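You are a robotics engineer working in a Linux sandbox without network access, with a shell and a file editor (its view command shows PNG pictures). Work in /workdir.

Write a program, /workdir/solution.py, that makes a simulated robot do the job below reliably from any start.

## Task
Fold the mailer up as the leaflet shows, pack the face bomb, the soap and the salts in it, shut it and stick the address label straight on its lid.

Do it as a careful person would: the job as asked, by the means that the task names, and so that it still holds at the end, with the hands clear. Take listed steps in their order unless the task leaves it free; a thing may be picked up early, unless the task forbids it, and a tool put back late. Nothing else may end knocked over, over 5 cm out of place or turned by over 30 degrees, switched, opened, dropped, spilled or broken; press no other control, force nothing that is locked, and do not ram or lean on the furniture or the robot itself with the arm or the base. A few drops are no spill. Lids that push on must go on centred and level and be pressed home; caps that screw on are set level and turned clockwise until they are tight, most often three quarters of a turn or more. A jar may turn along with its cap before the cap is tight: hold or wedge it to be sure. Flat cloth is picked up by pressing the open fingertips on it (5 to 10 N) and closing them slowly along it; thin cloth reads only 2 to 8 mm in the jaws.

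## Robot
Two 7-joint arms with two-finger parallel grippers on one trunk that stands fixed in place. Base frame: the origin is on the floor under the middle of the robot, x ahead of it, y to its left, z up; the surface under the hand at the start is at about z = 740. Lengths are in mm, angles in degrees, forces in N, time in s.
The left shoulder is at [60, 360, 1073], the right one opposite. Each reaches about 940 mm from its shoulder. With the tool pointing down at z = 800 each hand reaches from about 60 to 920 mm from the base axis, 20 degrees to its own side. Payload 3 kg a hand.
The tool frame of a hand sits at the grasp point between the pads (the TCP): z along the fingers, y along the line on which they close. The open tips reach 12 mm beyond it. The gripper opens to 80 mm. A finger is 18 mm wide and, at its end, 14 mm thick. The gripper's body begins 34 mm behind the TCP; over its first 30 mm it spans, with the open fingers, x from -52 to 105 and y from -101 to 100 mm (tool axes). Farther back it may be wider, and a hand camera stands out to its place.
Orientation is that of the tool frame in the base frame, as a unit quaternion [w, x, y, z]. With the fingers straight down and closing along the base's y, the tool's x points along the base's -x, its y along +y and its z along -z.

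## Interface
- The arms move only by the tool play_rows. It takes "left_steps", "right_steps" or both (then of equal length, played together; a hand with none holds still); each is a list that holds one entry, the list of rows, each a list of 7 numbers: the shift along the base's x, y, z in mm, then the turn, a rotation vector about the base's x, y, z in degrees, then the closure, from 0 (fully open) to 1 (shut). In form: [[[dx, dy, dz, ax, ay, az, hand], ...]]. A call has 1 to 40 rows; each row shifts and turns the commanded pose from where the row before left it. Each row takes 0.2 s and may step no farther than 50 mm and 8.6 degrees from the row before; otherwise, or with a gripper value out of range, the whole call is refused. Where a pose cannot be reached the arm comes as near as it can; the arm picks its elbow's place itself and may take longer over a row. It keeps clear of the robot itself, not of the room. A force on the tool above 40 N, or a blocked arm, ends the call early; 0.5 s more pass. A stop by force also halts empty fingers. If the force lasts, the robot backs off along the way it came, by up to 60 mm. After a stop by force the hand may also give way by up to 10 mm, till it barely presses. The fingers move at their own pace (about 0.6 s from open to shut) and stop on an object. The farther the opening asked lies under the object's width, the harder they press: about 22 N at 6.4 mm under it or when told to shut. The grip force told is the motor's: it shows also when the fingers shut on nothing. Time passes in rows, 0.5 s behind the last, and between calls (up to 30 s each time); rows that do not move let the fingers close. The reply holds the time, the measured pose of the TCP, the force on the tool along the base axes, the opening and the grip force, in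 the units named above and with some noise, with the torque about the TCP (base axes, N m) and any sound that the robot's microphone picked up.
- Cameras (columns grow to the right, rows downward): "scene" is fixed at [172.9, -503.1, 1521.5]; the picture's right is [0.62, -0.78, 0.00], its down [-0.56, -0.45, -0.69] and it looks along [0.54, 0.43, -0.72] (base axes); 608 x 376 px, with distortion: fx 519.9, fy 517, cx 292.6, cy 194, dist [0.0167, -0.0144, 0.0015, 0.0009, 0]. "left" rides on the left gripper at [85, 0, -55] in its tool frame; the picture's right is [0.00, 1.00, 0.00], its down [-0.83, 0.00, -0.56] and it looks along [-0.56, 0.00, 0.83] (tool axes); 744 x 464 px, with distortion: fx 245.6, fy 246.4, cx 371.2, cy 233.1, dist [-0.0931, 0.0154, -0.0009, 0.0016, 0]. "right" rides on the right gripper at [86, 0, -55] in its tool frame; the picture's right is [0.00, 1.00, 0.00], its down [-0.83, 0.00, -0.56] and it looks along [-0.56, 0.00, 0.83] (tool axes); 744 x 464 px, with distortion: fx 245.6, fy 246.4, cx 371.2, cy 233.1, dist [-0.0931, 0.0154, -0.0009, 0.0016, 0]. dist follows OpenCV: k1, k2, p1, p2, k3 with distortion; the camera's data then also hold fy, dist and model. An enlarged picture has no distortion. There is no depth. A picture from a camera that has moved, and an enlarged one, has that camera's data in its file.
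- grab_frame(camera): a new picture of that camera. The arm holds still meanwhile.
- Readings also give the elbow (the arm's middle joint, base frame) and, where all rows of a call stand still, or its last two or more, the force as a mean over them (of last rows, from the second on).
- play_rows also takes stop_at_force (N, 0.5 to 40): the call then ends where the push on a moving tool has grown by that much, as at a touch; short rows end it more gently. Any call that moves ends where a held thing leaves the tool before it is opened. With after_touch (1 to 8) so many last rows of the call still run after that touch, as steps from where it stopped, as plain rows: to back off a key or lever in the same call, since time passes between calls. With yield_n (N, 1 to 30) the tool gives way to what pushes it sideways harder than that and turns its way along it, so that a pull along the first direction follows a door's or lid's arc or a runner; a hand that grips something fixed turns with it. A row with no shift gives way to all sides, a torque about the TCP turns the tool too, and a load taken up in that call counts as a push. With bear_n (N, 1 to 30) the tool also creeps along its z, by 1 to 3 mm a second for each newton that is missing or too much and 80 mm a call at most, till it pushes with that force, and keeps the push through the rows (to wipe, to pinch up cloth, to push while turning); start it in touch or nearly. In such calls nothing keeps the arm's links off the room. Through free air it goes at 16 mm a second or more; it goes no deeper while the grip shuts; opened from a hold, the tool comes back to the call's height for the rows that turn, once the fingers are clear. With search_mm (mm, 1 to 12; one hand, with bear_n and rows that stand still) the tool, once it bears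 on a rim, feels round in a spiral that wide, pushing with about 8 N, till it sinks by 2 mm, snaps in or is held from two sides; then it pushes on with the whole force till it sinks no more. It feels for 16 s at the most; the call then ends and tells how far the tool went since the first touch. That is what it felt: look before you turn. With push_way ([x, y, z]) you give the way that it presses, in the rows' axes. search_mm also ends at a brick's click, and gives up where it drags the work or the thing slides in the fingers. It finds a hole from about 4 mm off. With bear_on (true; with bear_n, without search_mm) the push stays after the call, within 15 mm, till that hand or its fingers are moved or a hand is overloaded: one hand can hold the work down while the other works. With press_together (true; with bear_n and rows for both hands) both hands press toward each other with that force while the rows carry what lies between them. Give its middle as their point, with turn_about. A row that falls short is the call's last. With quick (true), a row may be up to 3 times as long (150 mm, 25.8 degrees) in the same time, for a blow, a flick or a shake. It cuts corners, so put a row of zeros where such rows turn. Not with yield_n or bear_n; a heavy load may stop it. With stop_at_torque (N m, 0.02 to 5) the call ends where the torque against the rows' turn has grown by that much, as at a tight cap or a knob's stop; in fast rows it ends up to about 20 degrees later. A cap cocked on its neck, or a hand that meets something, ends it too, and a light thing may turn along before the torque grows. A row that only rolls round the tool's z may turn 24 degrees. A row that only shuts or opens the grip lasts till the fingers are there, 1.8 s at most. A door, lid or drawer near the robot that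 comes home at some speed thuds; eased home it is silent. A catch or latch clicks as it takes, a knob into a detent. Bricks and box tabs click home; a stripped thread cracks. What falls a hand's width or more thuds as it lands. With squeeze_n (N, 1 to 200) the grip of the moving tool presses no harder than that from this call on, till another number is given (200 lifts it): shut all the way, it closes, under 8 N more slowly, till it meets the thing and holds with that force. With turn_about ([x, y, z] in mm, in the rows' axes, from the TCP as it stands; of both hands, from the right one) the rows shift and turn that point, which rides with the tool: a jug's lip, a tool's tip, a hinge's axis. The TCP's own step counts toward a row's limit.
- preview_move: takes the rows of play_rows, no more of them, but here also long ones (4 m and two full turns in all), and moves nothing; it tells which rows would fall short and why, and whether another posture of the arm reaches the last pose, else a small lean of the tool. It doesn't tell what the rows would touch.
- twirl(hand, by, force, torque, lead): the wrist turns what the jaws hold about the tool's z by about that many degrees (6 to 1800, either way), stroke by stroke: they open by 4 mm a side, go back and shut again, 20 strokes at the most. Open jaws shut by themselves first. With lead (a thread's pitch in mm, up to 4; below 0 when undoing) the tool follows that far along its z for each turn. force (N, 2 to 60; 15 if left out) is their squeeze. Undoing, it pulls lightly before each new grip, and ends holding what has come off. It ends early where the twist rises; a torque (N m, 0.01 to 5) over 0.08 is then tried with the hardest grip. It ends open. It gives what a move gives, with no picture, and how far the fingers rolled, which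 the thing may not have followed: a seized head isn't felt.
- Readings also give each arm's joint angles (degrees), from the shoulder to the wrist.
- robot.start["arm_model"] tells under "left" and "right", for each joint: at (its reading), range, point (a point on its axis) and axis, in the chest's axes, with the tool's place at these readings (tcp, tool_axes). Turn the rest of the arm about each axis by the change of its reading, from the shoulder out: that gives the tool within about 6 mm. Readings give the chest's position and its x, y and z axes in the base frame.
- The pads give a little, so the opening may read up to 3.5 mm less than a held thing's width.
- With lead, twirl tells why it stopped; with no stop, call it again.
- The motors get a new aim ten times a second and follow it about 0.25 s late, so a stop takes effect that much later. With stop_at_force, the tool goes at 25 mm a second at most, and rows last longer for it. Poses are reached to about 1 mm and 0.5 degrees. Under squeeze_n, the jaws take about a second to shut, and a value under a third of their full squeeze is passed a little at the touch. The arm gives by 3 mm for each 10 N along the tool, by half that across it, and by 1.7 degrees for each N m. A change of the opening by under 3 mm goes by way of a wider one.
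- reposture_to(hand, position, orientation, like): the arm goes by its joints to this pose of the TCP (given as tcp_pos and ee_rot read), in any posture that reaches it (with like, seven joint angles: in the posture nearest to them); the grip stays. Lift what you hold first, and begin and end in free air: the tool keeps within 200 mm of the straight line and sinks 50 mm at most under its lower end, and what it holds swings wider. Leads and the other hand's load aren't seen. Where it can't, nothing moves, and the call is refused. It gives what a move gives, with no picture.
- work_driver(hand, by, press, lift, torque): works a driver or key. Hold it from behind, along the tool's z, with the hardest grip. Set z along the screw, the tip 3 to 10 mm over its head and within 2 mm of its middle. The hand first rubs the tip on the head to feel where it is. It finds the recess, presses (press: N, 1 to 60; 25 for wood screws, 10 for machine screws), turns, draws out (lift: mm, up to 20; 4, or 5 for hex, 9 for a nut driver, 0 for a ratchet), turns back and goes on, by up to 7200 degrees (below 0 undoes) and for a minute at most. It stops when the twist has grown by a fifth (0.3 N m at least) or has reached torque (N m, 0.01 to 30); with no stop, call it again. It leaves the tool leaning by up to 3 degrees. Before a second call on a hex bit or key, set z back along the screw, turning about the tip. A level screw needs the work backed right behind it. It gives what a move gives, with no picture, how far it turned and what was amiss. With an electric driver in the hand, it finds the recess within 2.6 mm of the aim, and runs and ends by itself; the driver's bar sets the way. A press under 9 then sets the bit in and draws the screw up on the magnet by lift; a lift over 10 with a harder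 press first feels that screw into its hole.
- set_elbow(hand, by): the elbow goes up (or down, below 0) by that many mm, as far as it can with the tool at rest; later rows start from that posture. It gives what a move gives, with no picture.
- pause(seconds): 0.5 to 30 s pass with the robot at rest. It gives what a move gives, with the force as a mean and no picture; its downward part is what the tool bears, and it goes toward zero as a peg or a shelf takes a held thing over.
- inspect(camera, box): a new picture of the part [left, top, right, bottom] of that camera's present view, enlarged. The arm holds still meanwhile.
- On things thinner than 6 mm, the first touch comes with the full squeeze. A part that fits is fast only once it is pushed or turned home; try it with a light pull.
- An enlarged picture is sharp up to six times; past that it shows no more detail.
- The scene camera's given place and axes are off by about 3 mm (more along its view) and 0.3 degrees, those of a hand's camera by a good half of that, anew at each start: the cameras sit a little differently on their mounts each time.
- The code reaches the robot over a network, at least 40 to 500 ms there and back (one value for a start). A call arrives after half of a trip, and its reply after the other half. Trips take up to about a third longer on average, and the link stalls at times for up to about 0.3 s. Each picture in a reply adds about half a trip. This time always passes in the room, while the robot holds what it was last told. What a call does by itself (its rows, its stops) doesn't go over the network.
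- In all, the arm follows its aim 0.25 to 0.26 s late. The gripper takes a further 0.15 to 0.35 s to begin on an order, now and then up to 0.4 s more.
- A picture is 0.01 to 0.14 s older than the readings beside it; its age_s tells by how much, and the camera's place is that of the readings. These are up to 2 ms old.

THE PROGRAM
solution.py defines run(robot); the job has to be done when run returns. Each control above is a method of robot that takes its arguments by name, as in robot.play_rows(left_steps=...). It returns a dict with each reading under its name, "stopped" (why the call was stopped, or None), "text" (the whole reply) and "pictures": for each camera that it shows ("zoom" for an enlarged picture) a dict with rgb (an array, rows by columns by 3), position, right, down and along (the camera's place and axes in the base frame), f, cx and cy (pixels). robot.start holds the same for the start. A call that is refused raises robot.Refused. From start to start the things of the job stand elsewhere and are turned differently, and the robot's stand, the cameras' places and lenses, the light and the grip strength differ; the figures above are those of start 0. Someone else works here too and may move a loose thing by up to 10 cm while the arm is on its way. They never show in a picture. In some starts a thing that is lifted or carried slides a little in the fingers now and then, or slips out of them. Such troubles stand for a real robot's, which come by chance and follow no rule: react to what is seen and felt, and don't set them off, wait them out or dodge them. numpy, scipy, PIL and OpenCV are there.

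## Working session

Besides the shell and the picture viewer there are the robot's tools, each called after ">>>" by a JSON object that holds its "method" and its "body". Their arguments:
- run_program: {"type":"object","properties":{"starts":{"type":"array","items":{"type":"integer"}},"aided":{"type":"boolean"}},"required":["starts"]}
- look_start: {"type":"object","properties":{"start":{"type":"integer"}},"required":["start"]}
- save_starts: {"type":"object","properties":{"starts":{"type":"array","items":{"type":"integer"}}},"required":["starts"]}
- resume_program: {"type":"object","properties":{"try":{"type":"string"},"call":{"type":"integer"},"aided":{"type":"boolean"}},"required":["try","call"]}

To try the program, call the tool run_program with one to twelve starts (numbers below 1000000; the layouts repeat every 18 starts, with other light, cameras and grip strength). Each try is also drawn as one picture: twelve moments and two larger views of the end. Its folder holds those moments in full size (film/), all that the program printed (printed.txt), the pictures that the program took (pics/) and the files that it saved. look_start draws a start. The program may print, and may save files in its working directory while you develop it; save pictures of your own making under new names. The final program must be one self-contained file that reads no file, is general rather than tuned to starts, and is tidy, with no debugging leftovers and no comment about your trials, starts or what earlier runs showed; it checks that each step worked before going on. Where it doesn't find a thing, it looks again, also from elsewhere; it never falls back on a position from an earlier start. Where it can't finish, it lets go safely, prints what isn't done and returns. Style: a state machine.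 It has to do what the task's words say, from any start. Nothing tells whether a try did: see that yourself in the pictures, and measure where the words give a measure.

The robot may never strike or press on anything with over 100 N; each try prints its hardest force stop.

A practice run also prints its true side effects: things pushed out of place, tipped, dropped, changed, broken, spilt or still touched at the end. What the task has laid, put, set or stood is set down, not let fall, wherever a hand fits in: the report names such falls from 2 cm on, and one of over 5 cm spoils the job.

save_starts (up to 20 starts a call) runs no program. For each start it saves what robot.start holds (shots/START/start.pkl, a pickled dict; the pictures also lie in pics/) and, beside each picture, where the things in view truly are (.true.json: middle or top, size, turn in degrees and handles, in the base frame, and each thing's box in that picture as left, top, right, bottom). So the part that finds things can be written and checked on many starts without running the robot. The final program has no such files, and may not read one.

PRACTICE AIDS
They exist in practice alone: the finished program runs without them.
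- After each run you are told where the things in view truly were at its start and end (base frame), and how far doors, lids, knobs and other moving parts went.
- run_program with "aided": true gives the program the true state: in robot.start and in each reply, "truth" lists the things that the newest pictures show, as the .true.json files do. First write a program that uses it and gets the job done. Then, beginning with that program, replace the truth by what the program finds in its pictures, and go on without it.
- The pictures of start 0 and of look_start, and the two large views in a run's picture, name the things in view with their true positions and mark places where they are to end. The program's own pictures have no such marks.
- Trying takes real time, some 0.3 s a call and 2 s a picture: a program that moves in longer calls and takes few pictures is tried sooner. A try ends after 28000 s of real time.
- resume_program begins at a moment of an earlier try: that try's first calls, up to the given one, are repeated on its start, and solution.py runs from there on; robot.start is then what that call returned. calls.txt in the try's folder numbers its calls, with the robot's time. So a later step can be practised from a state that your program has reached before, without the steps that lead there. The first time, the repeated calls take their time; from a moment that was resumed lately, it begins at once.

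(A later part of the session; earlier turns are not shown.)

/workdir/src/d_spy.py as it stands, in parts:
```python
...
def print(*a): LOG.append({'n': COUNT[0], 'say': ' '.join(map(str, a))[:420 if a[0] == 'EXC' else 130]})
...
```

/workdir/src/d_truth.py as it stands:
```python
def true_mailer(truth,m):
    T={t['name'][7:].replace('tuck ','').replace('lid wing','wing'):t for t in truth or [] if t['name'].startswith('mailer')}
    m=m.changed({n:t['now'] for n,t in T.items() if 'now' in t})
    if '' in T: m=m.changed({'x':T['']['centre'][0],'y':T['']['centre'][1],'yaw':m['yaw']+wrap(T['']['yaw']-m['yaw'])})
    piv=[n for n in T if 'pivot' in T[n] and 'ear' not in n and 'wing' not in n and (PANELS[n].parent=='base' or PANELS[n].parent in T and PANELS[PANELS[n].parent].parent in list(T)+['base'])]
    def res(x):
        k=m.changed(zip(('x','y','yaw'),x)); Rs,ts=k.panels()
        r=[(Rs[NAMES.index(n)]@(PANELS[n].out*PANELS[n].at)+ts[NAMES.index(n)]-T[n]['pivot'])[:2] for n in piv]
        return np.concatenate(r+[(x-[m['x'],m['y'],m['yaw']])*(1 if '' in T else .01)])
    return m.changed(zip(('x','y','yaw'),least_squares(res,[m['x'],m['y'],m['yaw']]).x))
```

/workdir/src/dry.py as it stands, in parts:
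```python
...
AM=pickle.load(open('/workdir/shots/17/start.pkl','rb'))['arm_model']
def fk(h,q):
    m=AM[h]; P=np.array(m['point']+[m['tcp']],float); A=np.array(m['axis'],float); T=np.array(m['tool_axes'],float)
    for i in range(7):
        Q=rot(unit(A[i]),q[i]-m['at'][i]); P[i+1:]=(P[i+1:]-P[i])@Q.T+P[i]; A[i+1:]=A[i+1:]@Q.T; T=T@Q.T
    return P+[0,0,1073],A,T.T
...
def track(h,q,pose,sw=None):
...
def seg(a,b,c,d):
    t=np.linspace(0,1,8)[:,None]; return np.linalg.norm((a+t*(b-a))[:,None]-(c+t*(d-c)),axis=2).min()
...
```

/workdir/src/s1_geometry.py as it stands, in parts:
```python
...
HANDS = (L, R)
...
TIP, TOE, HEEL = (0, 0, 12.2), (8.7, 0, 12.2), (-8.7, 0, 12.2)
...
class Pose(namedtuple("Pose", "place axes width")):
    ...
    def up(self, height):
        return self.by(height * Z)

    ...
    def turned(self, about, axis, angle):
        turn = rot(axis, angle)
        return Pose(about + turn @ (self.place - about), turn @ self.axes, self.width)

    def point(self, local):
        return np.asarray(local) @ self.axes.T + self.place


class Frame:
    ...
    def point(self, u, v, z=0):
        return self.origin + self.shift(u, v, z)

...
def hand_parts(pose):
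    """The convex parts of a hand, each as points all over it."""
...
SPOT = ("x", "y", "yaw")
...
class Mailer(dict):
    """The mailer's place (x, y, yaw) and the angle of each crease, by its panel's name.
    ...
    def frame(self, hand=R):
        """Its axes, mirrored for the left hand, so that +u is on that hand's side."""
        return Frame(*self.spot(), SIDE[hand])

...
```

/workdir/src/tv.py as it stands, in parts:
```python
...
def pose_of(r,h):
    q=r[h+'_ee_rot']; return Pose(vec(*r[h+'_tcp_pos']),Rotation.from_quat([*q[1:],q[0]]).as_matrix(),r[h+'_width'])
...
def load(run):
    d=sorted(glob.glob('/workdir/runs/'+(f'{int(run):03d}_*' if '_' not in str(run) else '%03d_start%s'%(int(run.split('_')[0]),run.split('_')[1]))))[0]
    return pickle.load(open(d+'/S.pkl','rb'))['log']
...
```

>>> {"method": "run_program", "body": {"starts": [103,109,104,105], "aided": true}}

```text
start 103: the program ran to its end; ended at 574 s after 204 calls; force stops 2, the hardest at 40 N; side effects: none; picture: runs/074_start103/film.png
truly, at the start (base frame, mm): mailer middle [521.0, -144.0, 741.0], turned -61.0 degrees; face bomb middle [479.0, 166.0, 756.0], turned -75.0 degrees; mailer inside top [525.0, -142.0, 743.0], turned -61.0 degrees; soap middle [503.0, 248.0, 754.0], turned -17.0 degrees; salts middle [527.0, 329.0, 755.0], turned -17.0 degrees; address label middle [539.0, -499.0, 815.0], turned -55.0 degrees; mailer right outer wall middle [582.0, -256.0, 741.0], turned to -0.0 degrees (shut 90.0, open 0.0); mailer right front ear middle [506.0, -287.0, 741.0], turned to -0.0 degrees (shut 90.0, open 0.0); mailer right wall top middle [598.0, -284.0, 741.0], turned to 0.0 degrees (shut 90.0, open 0.0); mailer right inner wall middle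 [613.0, -312.0, 741.0], turned to 0.0 degrees (shut 90.0, open 0.0); mailer front wall middle [449.0, -184.0, 741.0], turned to 0.0 degrees (shut 90.0, open 0.0); mailer right back ear middle [650.0, -209.0, 741.0], turned to 0.0 degrees (shut 90.0, open 0.0); mailer back wall middle [594.0, -104.0, 741.0], turned to -0.0 degrees (shut 90.0, open 0.0); label feeder middle [575.0, -475.0, 777.0], turned -55.0 degrees; mailer right lid wing middle [718.0, -160.0, 741.0], turned to 0.0 degrees (shut 90.0, open 0.0); mailer left front ear middle [393.0, -79.0, 741.0], turned to -0.0 degrees (shut 90.0, open 0.0)
truly, at the end (base frame, mm): mailer middle [538.0, -120.0, 742.0], turned -99.0 degrees; face bomb middle [479.0, 166.0, 756.0], turned -75.0 degrees; mailer inside top [542.0, -121.0, 743.0], turned -99.0 degrees; soap middle [503.0, 248.0, 754.0], turned -17.0 degrees; salts middle [527.0, 329.0, 755.0], turned -17.0 degrees; address label middle [539.0, -499.0, 815.0], turned -55.0 degrees; mailer right front ear middle [459.0, -227.0, 769.0], turned to -12.4 degrees (shut 90.0, open 0.0); mailer left front ear middle [497.0, 6.0, 769.0], turned to -12.4 degrees (shut 90.0, open 0.0); mailer right wall top middle [512.0, -278.0, 742.0], turned to 0.0 degrees (shut 90.0, open 0.0); mailer left wall top middle [564.0, 37.0, 742.0], turned to -0.2 degrees (shut 90.0, open 0.0); mailer right outer wall middle [518.0, -246.0, 742.0], turned to 0.0 degrees (shut 90.0, open 0.0); mailer left outer wall middle [559.0, 5.0, 742.0], turned to 0.0 degrees (shut 90.0, open 0.0); mailer right inner wall middle [507.0, -310.0, 742.0], turned to -0.0 degrees (shut 90.0, open 0.0); mailer left inner wall middle [569.0, 69.0, 741.0], turned to 0.2 degrees (shut 90.0, open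 0.0); mailer front wall middle [483.0, -112.0, 770.0], turned to 86.8 degrees (shut 90.0, open 0.0); mailer right back ear middle [598.0, -250.0, 750.0], turned to 0.0 degrees (shut 90.0, open 0.0)
truly, parts that move: mailer right outer wall turns from 90 (shut) to 0 (open) degrees: -0 at the start, -0 to 0.3 on the way, 0 at the end; mailer right front ear turns from 90 (shut) to 0 (open) degrees: -0 at the start, -27 to 0.1 on the way, -12.4 at the end; mailer right wall top turns from 90 (shut) to 0 (open) degrees: 0 at the start, 0 to 0.1 on the way, 0 at the end; mailer right inner wall turns from 90 (shut) to 0 (open) degrees: 0 at the start, 0 to 0 on the way, -0 at the end; mailer front wall turns from 90 (shut) to 0 (open) degrees: 0 at the start, 0 to 146 on the way, 86.8 at the end; mailer right back ear turns from 90 (shut) to 0 (open) degrees: 0 at the start, 0 to 0.1 on the way, 0 at the end; mailer back wall turns from 90 (shut) to 0 (open) degrees: -0 at the start, -0 to 18.4 on the way, 18.2 at the end; mailer right lid wing turns from 90 (shut) to 0 (open) degrees: 0 at the start, 0 to 0.1 on the way, 0.1 at the end

start 109: the program ran to its end; ended at 1069 s after 429 calls; force stops 2, the hardest at 40 N; side effects: none; picture: runs/074_start109/film.png
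truly, at the start (base frame, mm): mailer middle [658.0, 89.0, 741.0], turned 139.0 degrees; face bomb middle [532.0, 411.0, 756.0], turned -154.0 degrees; mailer inside top [655.0, 86.0, 743.0], turned 139.0 degrees; soap middle [617.0, 402.0, 754.0], turned -96.0 degrees; salts middle [702.0, 394.0, 755.0], turned -96.0 degrees; address label middle [618.0, -216.0, 815.0], turned -73.0 degrees; order pan middle [617.0, 402.0, 745.0], turned -96.0 degrees; mailer right lid wing middle [468.0, 37.0, 741.0], turned to 0.0 degrees (shut 90.0, open 0.0); mailer tuck flap middle [498.0, -92.0, 741.0], turned to -0.0 degrees (shut 90.0, open 0.0); mailer lid middle [549.0, -34.0, 741.0], turned to -0.0 degrees (shut 90.0, open 0.0); mailer right back ear middle [515.0, 106.0, 741.0], turned to 0.0 degrees (shut 90.0, open 0.0); mailer back wall middle [603.0, 27.0, 741.0], turned to -0.0 degrees (shut 90.0, open 0.0); mailer right inner wall middle [514.0, 216.0, 741.0], turned to 0.0 degrees (shut 90.0, open 0.0); mailer left lid wing middle [630.0, -106.0, 741.0], turned to 0.0 degrees (shut 90.0, open 0.0); mailer right front ear middle [623.0, 229.0, 741.0], turned to -0.0 degrees (shut 90.0, open 0.0); red air hose middle [741.0, 600.0, 751.0]
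truly, at the end (base frame, mm): address label middle [499.0, 51.0, 799.0], turned -111.0 degrees; mailer right wall top middle [459.0, -34.0, 800.0], turned to 80.3 degrees (shut 90.0, open 0.0); mailer left wall top middle [529.0, 143.0, 800.0], turned to 80.9 degrees (shut 90.0, open 0.0); mailer right front ear middle [429.0, -22.0, 771.0], turned to 89.4 degrees (shut 90.0, open 0.0); mailer left front ear middle [499.0, 155.0, 771.0], turned to 89.5 degrees (shut 90.0, open 0.0); mailer right lid wing middle [463.0, -27.0, 776.0], turned to 90.0 degrees (shut 90.0, open 0.0); mailer right outer wall middle [458.0, -37.0, 771.0], turned to 89.6 degrees (shut 90.0, open 0.0); mailer right inner wall middle [460.0, -30.0, 772.0], turned to 98.9 degrees (shut 90.0, open 0.0); mailer left lid wing middle [527.0, 135.0, 776.0], turned to 89.9 degrees (shut 90.0, open 0.0); mailer left outer wall middle [530.0, 146.0, 771.0], turned to 89.6 degrees (shut 90.0, open 0.0); mailer left inner wall middle [528.0, 139.0, 772.0], turned to 98.3 degrees (shut 90.0, open 0.0); mailer lid middle [495.0, 54.0, 797.0], turned to 91.8 degrees (shut 90.0, open 0.0); mailer front wall middle [442.0, 75.0, 770.0], turned to 85.7 degrees (shut 90.0, open 0.0); mailer tuck flap middle [446.0, 74.0, 769.0], turned to 87.6 degrees (shut 90.0, open 0.0); mailer back wall middle [544.0, 35.0, 771.0], turned to 90.8 degrees (shut 90.0, open 0.0); order pan middle [617.0, 402.0, 745.0], turned -96.0 degrees
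truly, parts that move: mailer right lid wing turns from 90 (shut) to 0 (open) degrees: 0 at the start, 0 to 155.7 on the way, 90 at the end; mailer tuck flap turns from 90 (shut) to 0 (open) degrees: -0 at the start, -1.2 to 111.4 on the way, 87.6 at the end; mailer lid turns from 90 (shut) to 0 (open) degrees: -0 at the start, -32.2 to 91.8 on the way, 91.8 at the end; mailer right back ear turns from 90 (shut) to 0 (open) degrees: 0 at the start, -6 to 145.1 on the way, 89.5 at the end; mailer back wall turns from 90 (shut) to 0 (open) degrees: -0 at the start, -0.1 to 144 on the way, 90.8 at the end; mailer right inner wall turns from 90 (shut) to 0 (open) degrees: 0 at the start, 0 to 109.3 on the way, 98.9 at the end; mailer left lid wing turns from 90 (shut) to 0 (open) degrees: 0 at the start, 0 to 155.7 on the way, 89.9 at the end; mailer right front ear turns from 90 (shut) to 0 (open) degrees: -0 at the start, -27.9 to 153.6 on the way, 89.4 at the end

start 104: the program ran to its end; ended at 1142 s after 426 calls; force stops 3, the hardest at 40 N; side effects: none; picture: runs/074_start104/film.png
truly, at the start (base frame, mm): mailer middle [690.0, -65.0, 741.0], turned 91.0 degrees; face bomb middle [635.0, 222.0, 756.0], turned -29.0 degrees; mailer inside top [686.0, -65.0, 743.0], turned 91.0 degrees; soap middle [594.0, 297.0, 754.0], turned 29.0 degrees; salts middle [552.0, 371.0, 755.0], turned 29.0 degrees; address label middle [636.0, -426.0, 815.0], turned -115.0 degrees; mailer left back ear middle [610.0, -184.0, 741.0], turned to 0.0 degrees (shut 90.0, open 0.0); mailer left inner wall middle [693.0, -256.0, 741.0], turned to 0.0 degrees (shut 90.0, open 0.0); mailer left wall top middle [692.0, -225.0, 741.0], turned to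 0.0 degrees (shut 90.0, open 0.0); mailer left lid wing middle [527.0, -175.0, 741.0], turned to 0.0 degrees (shut 90.0, open 0.0); mailer left outer wall middle [692.0, -192.0, 741.0], turned to -0.0 degrees (shut 90.0, open 0.0); order pan middle [594.0, 297.0, 745.0], turned 29.0 degrees; label feeder middle [675.0, -444.0, 777.0], turned -115.0 degrees; mailer left front ear middle [773.0, -182.0, 741.0], turned to -0.0 degrees (shut 90.0, open 0.0); mailer back wall middle [607.0, -66.0, 741.0], turned to -0.0 degrees (shut 90.0, open 0.0); mailer lid middle [526.0, -67.0, 741.0], turned to -0.0 degrees (shut 90.0, open 0.0)
truly, at the end (base frame, mm): address label middle [550.0, -121.0, 799.0], turned -102.0 degrees; mailer left wall top middle [568.0, -27.0, 800.0], turned to 80.3 degrees (shut 90.0, open 0.0); mailer right wall top middle [526.0, -212.0, 800.0], turned to 79.2 degrees (shut 90.0, open 0.0); mailer left front ear middle [536.0, -19.0, 771.0], turned to 89.4 degrees (shut 90.0, open 0.0); mailer right front ear middle [495.0, -205.0, 771.0], turned to 89.5 degrees (shut 90.0, open 0.0); mailer left lid wing middle [568.0, -36.0, 776.0], turned to 93.0 degrees (shut 90.0, open 0.0); mailer left outer wall middle [569.0, -23.0, 771.0], turned to 89.6 degrees (shut 90.0, open 0.0); mailer right lid wing middle [530.0, -205.0, 776.0], turned to 89.0 degrees (shut 90.0, open 0.0); mailer left inner wall middle [567.0, -30.0, 772.0], turned to 98.9 degrees (shut 90.0, open 0.0); mailer right outer wall middle [526.0, -216.0, 771.0], turned to 89.6 degrees (shut 90.0, open 0.0); mailer right inner wall middle [527.0, -209.0, 772.0], turned to 100.0 degrees (shut 90.0, open 0.0); mailer lid middle [549.0, -120.0, 797.0], turned to 92.9 degrees (shut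 90.0, open 0.0); mailer front wall middle [492.0, -107.0, 770.0], turned to 85.6 degrees (shut 90.0, open 0.0); mailer tuck flap middle [498.0, -108.0, 769.0], turned to 86.3 degrees (shut 90.0, open 0.0); mailer back wall middle [600.0, -131.0, 771.0], turned to 89.6 degrees (shut 90.0, open 0.0); order pan middle [594.0, 297.0, 745.0], turned 29.0 degrees
truly, parts that move: mailer left back ear turns from 90 (shut) to 0 (open) degrees: 0 at the start, -18.8 to 150.4 on the way, 89.5 at the end; mailer left inner wall turns from 90 (shut) to 0 (open) degrees: 0 at the start, 0 to 109.3 on the way, 98.9 at the end; mailer left wall top turns from 90 (shut) to 0 (open) degrees: 0 at the start, -0.8 to 95.1 on the way, 80.3 at the end; mailer left lid wing turns from 90 (shut) to 0 (open) degrees: 0 at the start, 0 to 159.3 on the way, 93 at the end; mailer left outer wall turns from 90 (shut) to 0 (open) degrees: -0 at the start, -0 to 90.4 on the way, 89.6 at the end; mailer left front ear turns from 90 (shut) to 0 (open) degrees: -0 at the start, -27.9 to 152.2 on the way, 89.4 at the end; mailer back wall turns from 90 (shut) to 0 (open) degrees: -0 at the start, -0.1 to 144.4 on the way, 89.6 at the end; mailer lid turns from 90 (shut) to 0 (open) degrees: -0 at the start, -31.8 to 92.9 on the way, 92.9 at the end

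start 105: the program ran to its end; ended at 675 s after 241 calls; force stops 1, the hardest at 40 N; side effects: none; picture: runs/074_start105/film.png
truly, at the start (base frame, mm): mailer middle [611.0, 29.0, 741.0], turned 151.0 degrees; face bomb middle [425.0, 352.0, 756.0], turned -163.0 degrees; mailer inside top [609.0, 25.0, 743.0], turned 151.0 degrees; soap middle [507.0, 329.0, 754.0], turned -105.0 degrees; salts middle [589.0, 307.0, 755.0], turned -105.0 degrees; address label middle [565.0, -329.0, 815.0], turned -121.0 degrees; mailer lid middle [531.0, -114.0, 741.0], turned to -0.0 degrees (shut 90.0, open 0.0); mailer back wall middle [571.0, -44.0, 741.0], turned to -0.0 degrees (shut 90.0, open 0.0); mailer tuck flap middle [493.0, -182.0, 741.0], turned to -0.0 degrees (shut 90.0, open 0.0); mailer right lid wing middle [436.0, -62.0, 741.0], turned to 0.0 degrees (shut 90.0, open 0.0); mailer left lid wing middle [625.0, -168.0, 741.0], turned to 0.0 degrees (shut 90.0, open 0.0); mailer right back ear middle [468.0, 16.0, 741.0], turned to 0.0 degrees (shut 90.0, open 0.0); mailer left back ear middle [675.0, -100.0, 741.0], turned to 0.0 degrees (shut 90.0, open 0.0); mailer right outer wall middle [500.0, 91.0, 741.0], turned to -0.0 degrees (shut 90.0, open 0.0); mailer left outer wall middle [723.0, -34.0, 741.0], turned to -0.0 degrees (shut 90.0, open 0.0); mailer right wall top middle [472.0, 107.0, 741.0], turned to 0.0 degrees (shut 90.0, open 0.0)
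truly, at the end (base frame, mm): mailer middle [535.0, 7.0, 742.0], turned -94.0 degrees; face bomb middle [425.0, 352.0, 756.0], turned -163.0 degrees; mailer inside top [539.0, 7.0, 743.0], turned -94.0 degrees; soap middle [507.0, 329.0, 754.0], turned -105.0 degrees; salts middle [589.0, 307.0, 755.0], turned -105.0 degrees; address label middle [565.0, -329.0, 815.0], turned -121.0 degrees; mailer right front ear middle [467.0, -107.0, 769.0], turned to -12.9 degrees (shut 90.0, open 0.0); mailer left front ear middle [482.0, 129.0, 769.0], turned to -12.9 degrees (shut 90.0, open 0.0); mailer right wall top middle [524.0, -152.0, 742.0], turned to -0.1 degrees (shut 90.0, open 0.0); mailer left wall top middle [546.0, 167.0, 742.0], turned to -0.5 degrees (shut 90.0, open 0.0); mailer right outer wall middle [526.0, -120.0, 742.0], turned to 0.2 degrees (shut 90.0, open 0.0); mailer left outer wall middle [543.0, 134.0, 742.0], turned to 0.0 degrees (shut 90.0, open 0.0); mailer right inner wall middle [522.0, -184.0, 742.0], turned to -0.0 degrees (shut 90.0, open 0.0); mailer left inner wall middle [548.0, 198.0, 742.0], turned to 0.4 degrees (shut 90.0, open 0.0); mailer front wall middle [480.0, 11.0, 770.0], turned to 87.3 degrees (shut 90.0, open 0.0); mailer right back ear middle [608.0, -117.0, 746.0], turned to 0.0 degrees (shut 90.0, open 0.0)
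truly, parts that move: mailer lid turns from 90 (shut) to 0 (open) degrees: -0 at the start, -0.1 to 41.7 on the way, 41.6 at the end; mailer back wall turns from 90 (shut) to 0 (open) degrees: -0 at the start, -0.1 to 10.2 on the way, 10.1 at the end; mailer tuck flap turns from 90 (shut) to 0 (open) degrees: -0 at the start, -0 to 1.2 on the way, 0.8 at the end; mailer right lid wing turns from 90 (shut) to 0 (open) degrees: 0 at the start, 0 to 0.7 on the way, 0.5 at the end; mailer left lid wing turns from 90 (shut) to 0 (open) degrees: 0 at the start, 0 to 0.5 on the way, 0.4 at the end; mailer right back ear turns from 90 (shut) to 0 (open) degrees: 0 at the start, 0 to 1 on the way, 0 at the end; mailer left back ear turns from 90 (shut) to 0 (open) degrees: 0 at the start, 0 to 1.4 on the way, 1.1 at the end; mailer right outer wall turns from 90 (shut) to 0 (open) degrees: -0 at the start, -0 to 0.5 on the way, 0.2 at the end
```

```bash
cd /workdir; ./log 74 s | cut -c1-2200
```

```text
>> 074_start103
|survey@0 |place blank@15 [20 JOLT l r6]  ; ; ;|front crease@45 F=0 ;[64 JOLT l r4] F=9 ;|front wall@71 F=86 feL=-11 feR=-11 ;|back crease@98 B=10? rock=0? lid=17? flap=2? ;|back wall@114 B=15? rock=0? lid=32? flap=2? beL=-1 beR=0? ;!129 back wall: the back wall stands at 15 degrees |recover@129 B=15? rock=0? lid=32? flap=2? ;|back wall@133 B=18? rock=0? lid=31? flap=2? beL=-1 beR=0? ;!148 back wall: the back wall stands at 18 degrees |recover@148 B=18? rock=0? lid=31? flap=2? ;|back wall@152 B=18? rock=0? lid=33? flap=2? beL=-1 beR=0? ;!167 back wall: the back wall stands at 18 degrees |recover@167 B=18? rock=0? lid=33? flap=2? ;|back wall@171 B=17? rock=0? lid=30? flap=3? beL=-1 beR=-0? ;!186 back wall: the back wall stands at 17 degrees |recover@186 B=17? rock=0?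 lid=30? flap=3? ;|back wall@190 B=18? rock=0? lid=31? flap=2? beL=-1? beR=-0 ;!204 back wall: the back wall stands at 18 degrees |give up@204 !204 Not done: back wall, right ears, left ears, left wall, right wall, open lid, face bomb, soap, salts, left wing, right wing, flap,  t=573 cpu=89
>> 074_start104
|survey@0 |place blank@15  ; ; ; ; ;|front crease@69 F=0 ;[88 JOLT l r3] [91 JOLT l r5] !91 front crease: stopped in row 5 (left hand): the force on the tool passed its limit at 40 N |recover@91 [92 left : row 11 (row 11: the arm is stretched; short by 17.0 mm and 0.0 degrees)] F=9 ;|front crease@98 F=9 ;|front wall@102 [123 JOLT l r4] F=87 feL=-12 feR=-12 ;|back crease@131 B=14? rock=0? lid=11? flap=1? ;|back wall@148 B=85? rock=0? lid=16 flap=-1 beL=-7 beR=-7? ;|right ears@161  ;B=77 beR=86? feR=90 lid=12 ;|left ears@174  ; ;B=76 beL=92? feL=89 lid=10 ;|left wall@194 B=88 lid=10 ;oL=35 tL=12 iL=8 ;[216 click, click] B=84 oL=88? lid=13 ;|right wall@223  ; ;B=92 lid=10 ;oR=36 tR=16(true 12) iR=4(true 11) ;[260 click, click] B=84 oR=93? lid=-3 ;|open lid@265 lid=-12 (1,-2,-1);|face bomb@271  (1,-2,-0); ;|soap@291  ; ;|salts@310  (1,-2,-0); ;|left wing@329  (2,-2,-0);lid=2(true -2) wgL=94 (2,-3,-0);|right wing@341  ; ;lid=3(true -2) wgR=88 ;|flap@358 lid=-3? flap=48 ;|shut lid@366 lid=90? ;lid=90? ;|peel label@393 |lay label@398 !400 DEV slip [2.5 5.4] -1 |press label@405 lid=90? ;t=1140 cpu=108
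>> 074_start105
|survey@0 |place blank@15  ; ; ; ;|front crease@59 F=1 ;F=9 ;|front wall@83 [103 JOLT l r3] F=87 feL=-11 feR=-13 ;|back crease@111 B=0? rock=0? lid=-0? flap=1? ;!127 back crease: the far edge has slipped off the fingers |recover@127 B=0? rock=0? lid=-0? flap=1? ;|back crease@130 B=5? rock=0? lid=15? flap=2? ;!146 back crease: the far edge has slipped off the fingers |recover@146 B=4? rock=0? lid=15? flap=3? ;|back crease@149 B=7? rock=0? lid=22? flap=3? ;|back wall@166 B=8? rock=0? lid=41? flap=0? beL=1? beR=-1 ;!179 back wall: the back wall stands at 8 degrees |recover@179 B=7? rock=0? lid=41? flap=0? ;|back wall@182 B=10? rock=0? lid=41? flap=1? beL=1? beR=-0 ;!194 back wall: the back wall stands at 10 degrees |recover@194 B=11? rock=0? lid=41? flap=0? ;|back wall@197 B=10? rock=0? lid=41? flap=1? beL=1 beR=-1? ;!210 back wall: the back wall stands at 10 degrees |recover@210 B=10? rock=0? lid=41? flap=1? ;|back wall@213 B=10? rock=0? lid=41? flap=0? beL=1? beR=-0 ;!226 back wall: the back wall stands at 10 degrees |recover@226 B=10? rock=0? lid=41? flap=1? ;|back wall@229 B=10? rock=0? lid=41? flap=1? beL=1? beR=-0 ;!241 back wall: the back wall stands at 10 degrees |give up@241 !241 Not done: back wall, right ears, left ears, left wall, right wall, open lid, face bomb, soap, salts, left wing, right wing, flap,  t=674 cpu=113
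>> 074_start109
|survey@0 |place blank@15 [25 JOLT l r6]  ;[40 JOLT l r4]  ; ; ;|front crease@65 F=1 ;F=1 ;!87 front crease: the front wall stands at 1 degrees |recover@87 F=1 ;|front crease@91 F=0 ;F=10 ;|front wall@114 F=87 feL=-12 feR=-13 ;|back crease@138 B=14? rock=0? lid=11? flap=1? ;|back wall@154 B=85? rock=0? lid=15 flap=0 beL=-6? beR=-6 ;|right ears@166  ;B=78 beR=86? feR=90 lid=11 ;|left ears@180  ; ;B=77 beL=89? feL=92 lid=11 ;|left wall@199 B=88 lid=9 ;oL=38 tL=12 iL=5 ;[220 click, click] B=85 oL=89? lid=10 ;|right wall@228  ; ;oR=28 tR=32(true 20) iR=-0(true 15) ;[254 click, click] B=88 oR=92? lid=8 ;|open lid@261  ;lid=-20(true -13) ;|face bomb@271  ; ;|soap@289  ; ;|salts@306  ; ;|left wing@324  (2,-1,-0);lid=-3 wgL=91 ;|right wing@334  ; ;lid=-2 wgR=90 ;|flap@349 lid=-9? flap=50 ;|shut lid@357 [360 right : row 2 (row 2: the arm is stretched; short by 31.0 mm and 0.0 degrees)] !360 shut lid: the right hand cannot reach |recover@360 [362 right : row 2 (row 2: the arm is stretched; short by 10.0 mm and 0.0 degrees)] lid=7 flap=48 ;|shut lid@367 lid=87? ;lid=94? ;|peel label@396 |lay label@401 !403 DEV slip [0.6 1.8] 0 |press label@408 lid=94? ;t=1068 cpu=126
```

```bash
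cd /workdir; cat src/dry.py; ls src; python3 - <<'EOF'
import pickle,numpy as np
s=pickle.load(open('/workdir/shots/0/start.pkl','rb'))
m=s['arm_model']['left']
for j in (m['joints'] if 'joints' in m else []): print(j)
EOF
```

```text
"""dry run: record the commanded poses of all steps; simulate the arm's differential IK"""
import pickle,glob,sys
for f in sorted(glob.glob('/workdir/src/s[0-9]*.py')): exec(open(f).read())
np.set_printoptions(precision=0,suppress=True,linewidth=170)
AM=pickle.load(open('/workdir/shots/17/start.pkl','rb'))['arm_model']
def fk(h,q):
    m=AM[h]; P=np.array(m['point']+[m['tcp']],float); A=np.array(m['axis'],float); T=np.array(m['tool_axes'],float)
    for i in range(7):
        Q=rot(unit(A[i]),q[i]-m['at'][i]); P[i+1:]=(P[i+1:]-P[i])@Q.T+P[i]; A[i+1:]=A[i+1:]@Q.T; T=T@Q.T
    return P+[0,0,1073],A,T.T
def swivel(h,P):
    a=unit(P[4]-P[1]); up=unit(Z-a*a[2]); e=P[3]-P[1]; return bearing(e@up,e@np.cross(a,up)*SIDE[h])
def track(h,q,pose,sw=None):
    q=np.array(q,float)
    for _ in range(60):
        P,A,T=fk(h,q); e=np.r_[(pose.place-P[7])/1000,cv2.Rodrigues(pose.axes@T.T)[0][:,0]]
        ds=0 if sw is None else sw-swivel(h,P)
        if np.abs(e).max()<1e-3 and abs(ds)<1: break
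        J=np.r_[np.cross(A,(P[7]-P[:7])/1000).T,A.T]; d=np.degrees(J.T@np.linalg.solve(J@J.T+1e-4*np.eye(6),e))
        if ds:
            n=np.linalg.svd(J)[2][-1]; g=(swivel(h,fk(h,q+.1*n)[0])-swivel(h,P))*10; d+=n*np.clip(ds/g,-10,10)
        q+=d*min(1,12/np.abs(d).max())
    return q
def record(x,y,yaw,feeder=(620,-420,-90),goods=(560,280,-81)):
    REC=[]; st=['']
    class A(Arms):
        def __init__(s): s.aim={h:ROOM(520,-200*SIDE[h],300,180) for h in HANDS}; s.robot=None
        clicks=property(lambda s:1,lambda s,v:None)
        def pose(s,h): return s.aim[h].grip(30 if st[0] in GOODS else 3)
        def force(s,h): return job.mailer.frame().shift(0,{'front wall':-7.5,'back crease':4.5}.get(st[0],0),4*st[0].endswith('t wall'))
        def view(s,c): return type('V',(),{'onto':lambda *a:0})()
        def pause(s,t): pass
        def park(s,poses):
            for h,p in poses.items(): s.aim[h]=p; REC.append((st[0],'park',{h:p}))
        def press(s,h,p,*a,**k): s.move(h,p)
        def move_both(s,ways,speed=240,spin=42,**k):
            rows={h:s.rows(h,[w for w in way if isinstance(w,Pose)],200,42) for h,way in ways.items()}
            for i in range(max(map(len,rows.values()))): REC.append((st[0],'row',{h:r[min(i,len(r)-1)] for h,r in rows.items()}))
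            s.aim.update({h:r[-1] for h,r in rows.items()}); return True
    g=globals(); old=g['Arms']; g['Arms']=lambda r:A(); job=Job(None); g['Arms']=old; g['pinpoint']=lambda v,l,r,*a:r
    job.measure=lambda names=(),likely=None:job.mailer.update(likely or {}); job.better_spot=lambda *a:None
    job.mailer=Mailer(x=x,y=y,yaw=yaw); job.feeder=Frame(*feeder); job.tray=Frame(*goods); job.goods={n:Frame(*goods) for n in GOODS}
    for n in list(STEPS)[2:]:
        st[0]=n
        try: STEPS[n].action(job,*STEPS[n].arguments)
        except Exception as e: print('dry',n,repr(e))
    return REC
def seg(a,b,c,d):
    t=np.linspace(0,1,8)[:,None]; return np.linalg.norm((a+t*(b-a))[:,None]-(c+t*(d-c)),axis=2).min()
def simulate(REC,sw):
    q={}; out={}
    for n,kind,ps in REC:
        for h,p in ps.items():
            s=SIDE[h]; q[h]=track(h,[-70,60,95,140,-60,60,0],p,sw) if kind=='park' else track(h,q[h],p)
            if kind=='park' and n=='front wall' and len(out)==0: print(h,q[h])
            P=fk(h,q[h])[0]; row=[*q[h],P[3,2],0]
            if len(q)==2:
                O=fk(OTHER[h],q[OTHER[h]])[0]; S=lambda P:[(P[3],P[4]),(P[4],P[6]-1.07*(P[7]-P[6])),(P[6]-1.07*(P[7]-P[6]),P[6])]
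                row[-1]=min(seg(*a,*b) for a in S(P) for b in S(O)); out.setdefault((n,h),[]).append(row)
    return out
if __name__=='__main__':
  RECS=[record(*a) for a in((545,0,-93),(521,-127,-97),(545,90,-86))]
  for sw in map(float,sys.argv[1:]):
    outs=[simulate(r,sw) for r in RECS]; print('swivel',sw,' j2max j4max |j5| j6min j7 elbowz arm')
    for n in list(STEPS)[2:]:
        s='%-12s'%n
        for h in HANDS:
            a=np.array(sum((o.get((n,h),[]) for o in outs),[]))
            s+='| %3.0f %3.0f %3.0f %3.0f %4.0f..%4.0f %4.0f %3.0f '%(a[:,1].max(),a[:,3].max(),np.abs(a[:,4]).max(),a[:,5].min(),a[:,6].min(),a[:,6].max(),a[:,7].min(),a[:,8].min()) if len(a) else '|'+' '*37
        print(s)
clr.py
d_spy.py
d_truth.py
dry.py
s1_geometry.py
s2_vision.py
s3_arms.py
s4_bench.py
s5_steps.py
s6_job.py
sv.py
t1.py
t10.py
t2.py
t3.py
t4.py
t5.py
t6.py
t7.py
t8.py
t9.py
tl.py
tv.py
x.py
```

```bash
cd /workdir/src; cat > t11.py <<'EOF'
from dry import *
print(AM['left']['range'])
from scipy.spatial import cKDTree
for spot in ((545,0,-92),(545,-127,-100),(530,75,-88)):
    m=Mailer(zip(SPOT,spot)); f=m.frame(); fl=m.frame(L)
    q={h:track(h,[-70,60,95,140,-60,60,0],m.frame(h)(150,-70,230,-32,12),65) for h in HANDS}
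    pin=f(55,68,3.3,90,24,width=40,at=HEEL)
    for p in (f(150,60,150,30,20),pin.up(60),pin): q[R]=track(R,q[R],p)
    g=fl(62,-56,34,2,26,-4,0)
    print(spot,'R',q[R])
    for a in (0,20,30,40,50,60,70):
        p=g.turned(f.point(0,54,1.5),f.axes[:,0],-a); q[L]=track(L,q[L],p); P=fk(L,q[L])[0]; O=fk(R,q[R])[0]
        S=lambda P:[(P[3],P[4]),(P[4],P[6])]
        d=cKDTree(np.vstack(hand_parts(pin))).query(np.vstack(hand_parts(p)))[0].min()
        if a>=40: print(a,q[L],np.linalg.norm(P[7]-p.place).round(),'hand gap %.0f'%d,'arm %.0f'%min(seg(*x,*y) for x in S(P) for y in S(O)),P[3])
EOF
python3 t11.py
```

```text
[[-164.0, 164.0], [-99.0, 99.0], [-164.0, 164.0], [6.0, 174.0], [-164.0, 164.0], [-33.0, 179.0], [-209.0, 119.0]]
(545, 0, -92) R [ -21.   91.   77.   77.  -68.   90. -124.]
40 [-42.  85.  78. 104. -43.  75. -34.] 0.0 hand gap 17 arm 196 [ 349.  511. 1082.]
50 [-36.  87.  78.  92. -35.  85. -34.] 0.0 hand gap 17 arm 186 [ 363.  481. 1073.]
60 [-29.  89.  77.  77. -28.  96. -34.] 0.0 hand gap 16 arm 179 [ 376.  442. 1060.]
70 [-19.  92.  76.  57. -22. 109. -33.] 0.0 hand gap 17 arm 176 [ 384.  385. 1041.]
(545, -127, -100) R [ -43.   89.   75.   94.  -69.   88. -122.]
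40 [-19.  89.  80.  82. -43.  81. -36.] 0.0 hand gap 17 arm 196 [ 385.  384. 1063.]
50 [-10.  91.  80.  64. -36.  93. -37.] 0.0 hand gap 17 arm 186 [ 385.  335. 1055.]
60 [ 15.  89.  53.  22.  -5. 114. -47.] 5.0 hand gap 16 arm 181 [ 348.  213. 1031.]
70 [ 14.  90.  52.  22.   0. 120. -41.] 49.0 hand gap 17 arm 192 [ 351.  221. 1020.]
(530, 75, -88) R [  -8.   93.   77.   65.  -67.   91. -126.]
40 [-55.  82.  77. 115. -43.  73. -35.] 0.0 hand gap 17 arm 196 [ 306.  573. 1096.]
50 [-50.  84.  77. 104. -35.  82. -35.] 0.0 hand gap 17 arm 186 [ 325.  550. 1087.]
60 [-44.  86.  76.  91. -28.  92. -34.] 0.0 hand gap 16 arm 179 [ 344.  520. 1074.]
70 [-36.  89.  74.  77. -21. 102. -33.] 0.0 hand gap 17 arm 176 [ 362.  483. 1057.]
```

```bash
cd /workdir; ./lg 74_109 349 400; ./jl 74_109 R 2>&1 | awk '$1>=349 && $1<=372' | head -30
```

```text
   seen (545,61,272) (0.9,1.1,0.3) lid=-2 wgR=90
!349 == flap
350 flap R(19,100,170)(1,-1,5)w3 lid=-20 flap=51
351 flap R(18,47,130)(1,-1,3)w80 lid=-5 flap=96
352 flap R(170,31,258) B=83 lid=-2
353 let_go:836 L(-187,-26,122)w44 flap=49
   seen (544,60,272) (0.1,-0.4,0.0) lid=-9 flap=50
!357 == shut lid
358 shut_lid:1361 L(-16,42,252)w76 R(106,108,95)w60
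359 shut_lid:1363 L(-16,-17,150)(0,-1,3)w76 lid=26 flap=81
360 shut_lid:1364 R(80,108,69)w60 M(0,-2,-0) B=87 right : row 2 (row 2: the arm is stretched; short by 31.0 mm and 0.0 degrees)
!360 shut lid: the right hand cannot reach
!360 == recover
361 back_off:658 L(-17,-28,227)w76 M(0,-2,-0) lid=6 flap=49
362 back_off:658 M(0,-2,-0)  right : row 2 (row 2: the arm is stretched; short by 10.0 mm and 0.0 degrees)
366 sure M(4,-46,-22)
367 sure M(4,-46,-22)
   seen (498,54,249) (-0.7,-0.5,0.1) lid=7 flap=48
!367 == shut lid
368 shut_lid:1361 L(-15,41,253)w76 R(104,105,96)w60
369 shut_lid:1363 L(-15,-16,149)(-1,-1,4)w76 lid=24 flap=84
370 shut_lid:1364 R(35,93,24)(1,2,0)w60
371 shut_lid:1367 L(-14,-27,133)(-2,-2,5)w76 lid=29 flap=99
372 shut_lid:1367 L(-15,-36,117)(2,-2,4)w76 R(35,97,26)w60 lid=39 flap=106
373 shut_lid:1367 L(-15,-42,101)(0,-2,4)w76 lid=48 flap=111
374 shut_lid:1367 L(-14,-47,87)(-3,-3,2)w76 R(34,101,24)(-1,2,4)w60 lid=56
375 shut_lid:1367 L(-13,-51,74)(0,-3,2)w76 R(34,105,25)(-1,4,6)w60 B=89 lid=63
376 shut_lid:1367 L(-13,-56,66)(1,-4,-0)w76 R(34,107,26)(1,4,9)w60 lid=66 flap=104
377 shut_lid:1370 L(-169,-90,151)w76
378 shut_lid:1372 R(34,107,24)(1,1,12)w60
379 shut_lid:1372 R(34,108,18)(-0,2,8)w60 lid=78
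380 shut_lid:1372 R(35,109,15)(1,2,7)w60 lid=84
381 shut_lid:1372 lid=88
382 shut_lid:1372 R(34,109,13)(1,1,13)w60
383 shut_lid:1375 R(59,83,160)w60 M(1,-2,-1)
387 sure M(1,-2,-1)
388 sure M(1,-2,-1)
   seen (495,53,248) (-0.3,-0.8,0.2) lid=87
389 press_lid:1389 R(0,-34,83)w70 flap=91
390 press_lid:1390 R(-0,-34,58)w70 lid=91 flap=88
391 press_lid:1391 R(-0,-34,81)w70
   seen (495,53,248) (-1.0,-0.9,0.2) lid=94
!396 == peel label
397 down R(138,186,206)w80
399 abel R(222,189,77)w36
400 pick R(223,188,79)(1,-1,3)w5
```

```bash
cd /workdir/src; cat > t12.py <<'EOF'
from dry import *
import tv
for run,ns in (('71_109',(115,129,143)),('74_109',(360,362,370)),('74_104',(92,))):
  for e in tv.load(run):
    if e['n'] in ns and 'right_tcp_pos' in e:
      for h in HANDS:
        q=e[h+'_joint angles']
        if q[3]>50: continue
        P=fk(h,q)[0]; p=tv.pose_of(e,h)
        print(run,e['n'],h,q,[((P[i]-p.place)@p.axes).round() for i in (4,5,6)],P[1],[np.linalg.norm(p.point((0,0,-d))-P[1]).round() for d in (250,280,300,320)])
EOF
python3 t12.py
```

```text
71_109 115 right [15.7, 86.7, 57.8, 24.6, -63.1, 73.3, 32.9] [array([  73.,  -48., -207.]), array([  73.,  -48., -207.]), array([  -0.,    0., -100.])] [  60. -360. 1073.] [np.float64(797.0), np.float64(794.0), np.float64(793.0), np.float64(792.0)]
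71_109 129 right [18.9, 85.1, 45.7, 22.1, -50.7, 72.5, 31.5] [array([  75.,  -45., -207.]), array([  75.,  -45., -207.]), array([  -0.,    1., -100.])] [  60. -360. 1073.] [np.float64(798.0), np.float64(794.0), np.float64(793.0), np.float64(792.0)]
71_109 143 right [12.9, 83.4, 54.5, 31.2, -60.3, 71.7, 35.5] [array([  71.,  -51., -206.]), array([  71.,  -51., -206.]), array([  0.,   1., -99.])] [  60. -360. 1073.] [np.float64(797.0), np.float64(794.0), np.float64(793.0), np.float64(792.0)]
74_109 360 right [11.5, 85.0, 57.2, 27.6, -39.9, 107.7, -55.5] [array([  50.,   72., -207.]), array([  50.,   72., -207.]), array([   0.,   -0., -100.])] [  60. -360. 1073.] [np.float64(816.0), np.float64(830.0), np.float64(840.0), np.float64(850.0)]
74_109 362 right [13.0, 85.6, 56.4, 24.9, -39.5, 108.6, -56.4] [array([  48.,   73., -207.]), array([  48.,   73., -207.]), array([  -0.,   -0., -100.])] [  60. -360. 1073.] [np.float64(816.0), np.float64(830.0), np.float64(840.0), np.float64(851.0)]
74_104 92 left [24.3, 76.7, 61.4, 25.6, -43.3, 110.6, -141.6] [array([ -69.,  -54., -207.]), array([ -69.,  -54., -207.]), array([  0.,   0., -99.])] [  60.  360. 1073.] [np.float64(816.0), np.float64(831.0), np.float64(841.0), np.float64(852.0)]
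```

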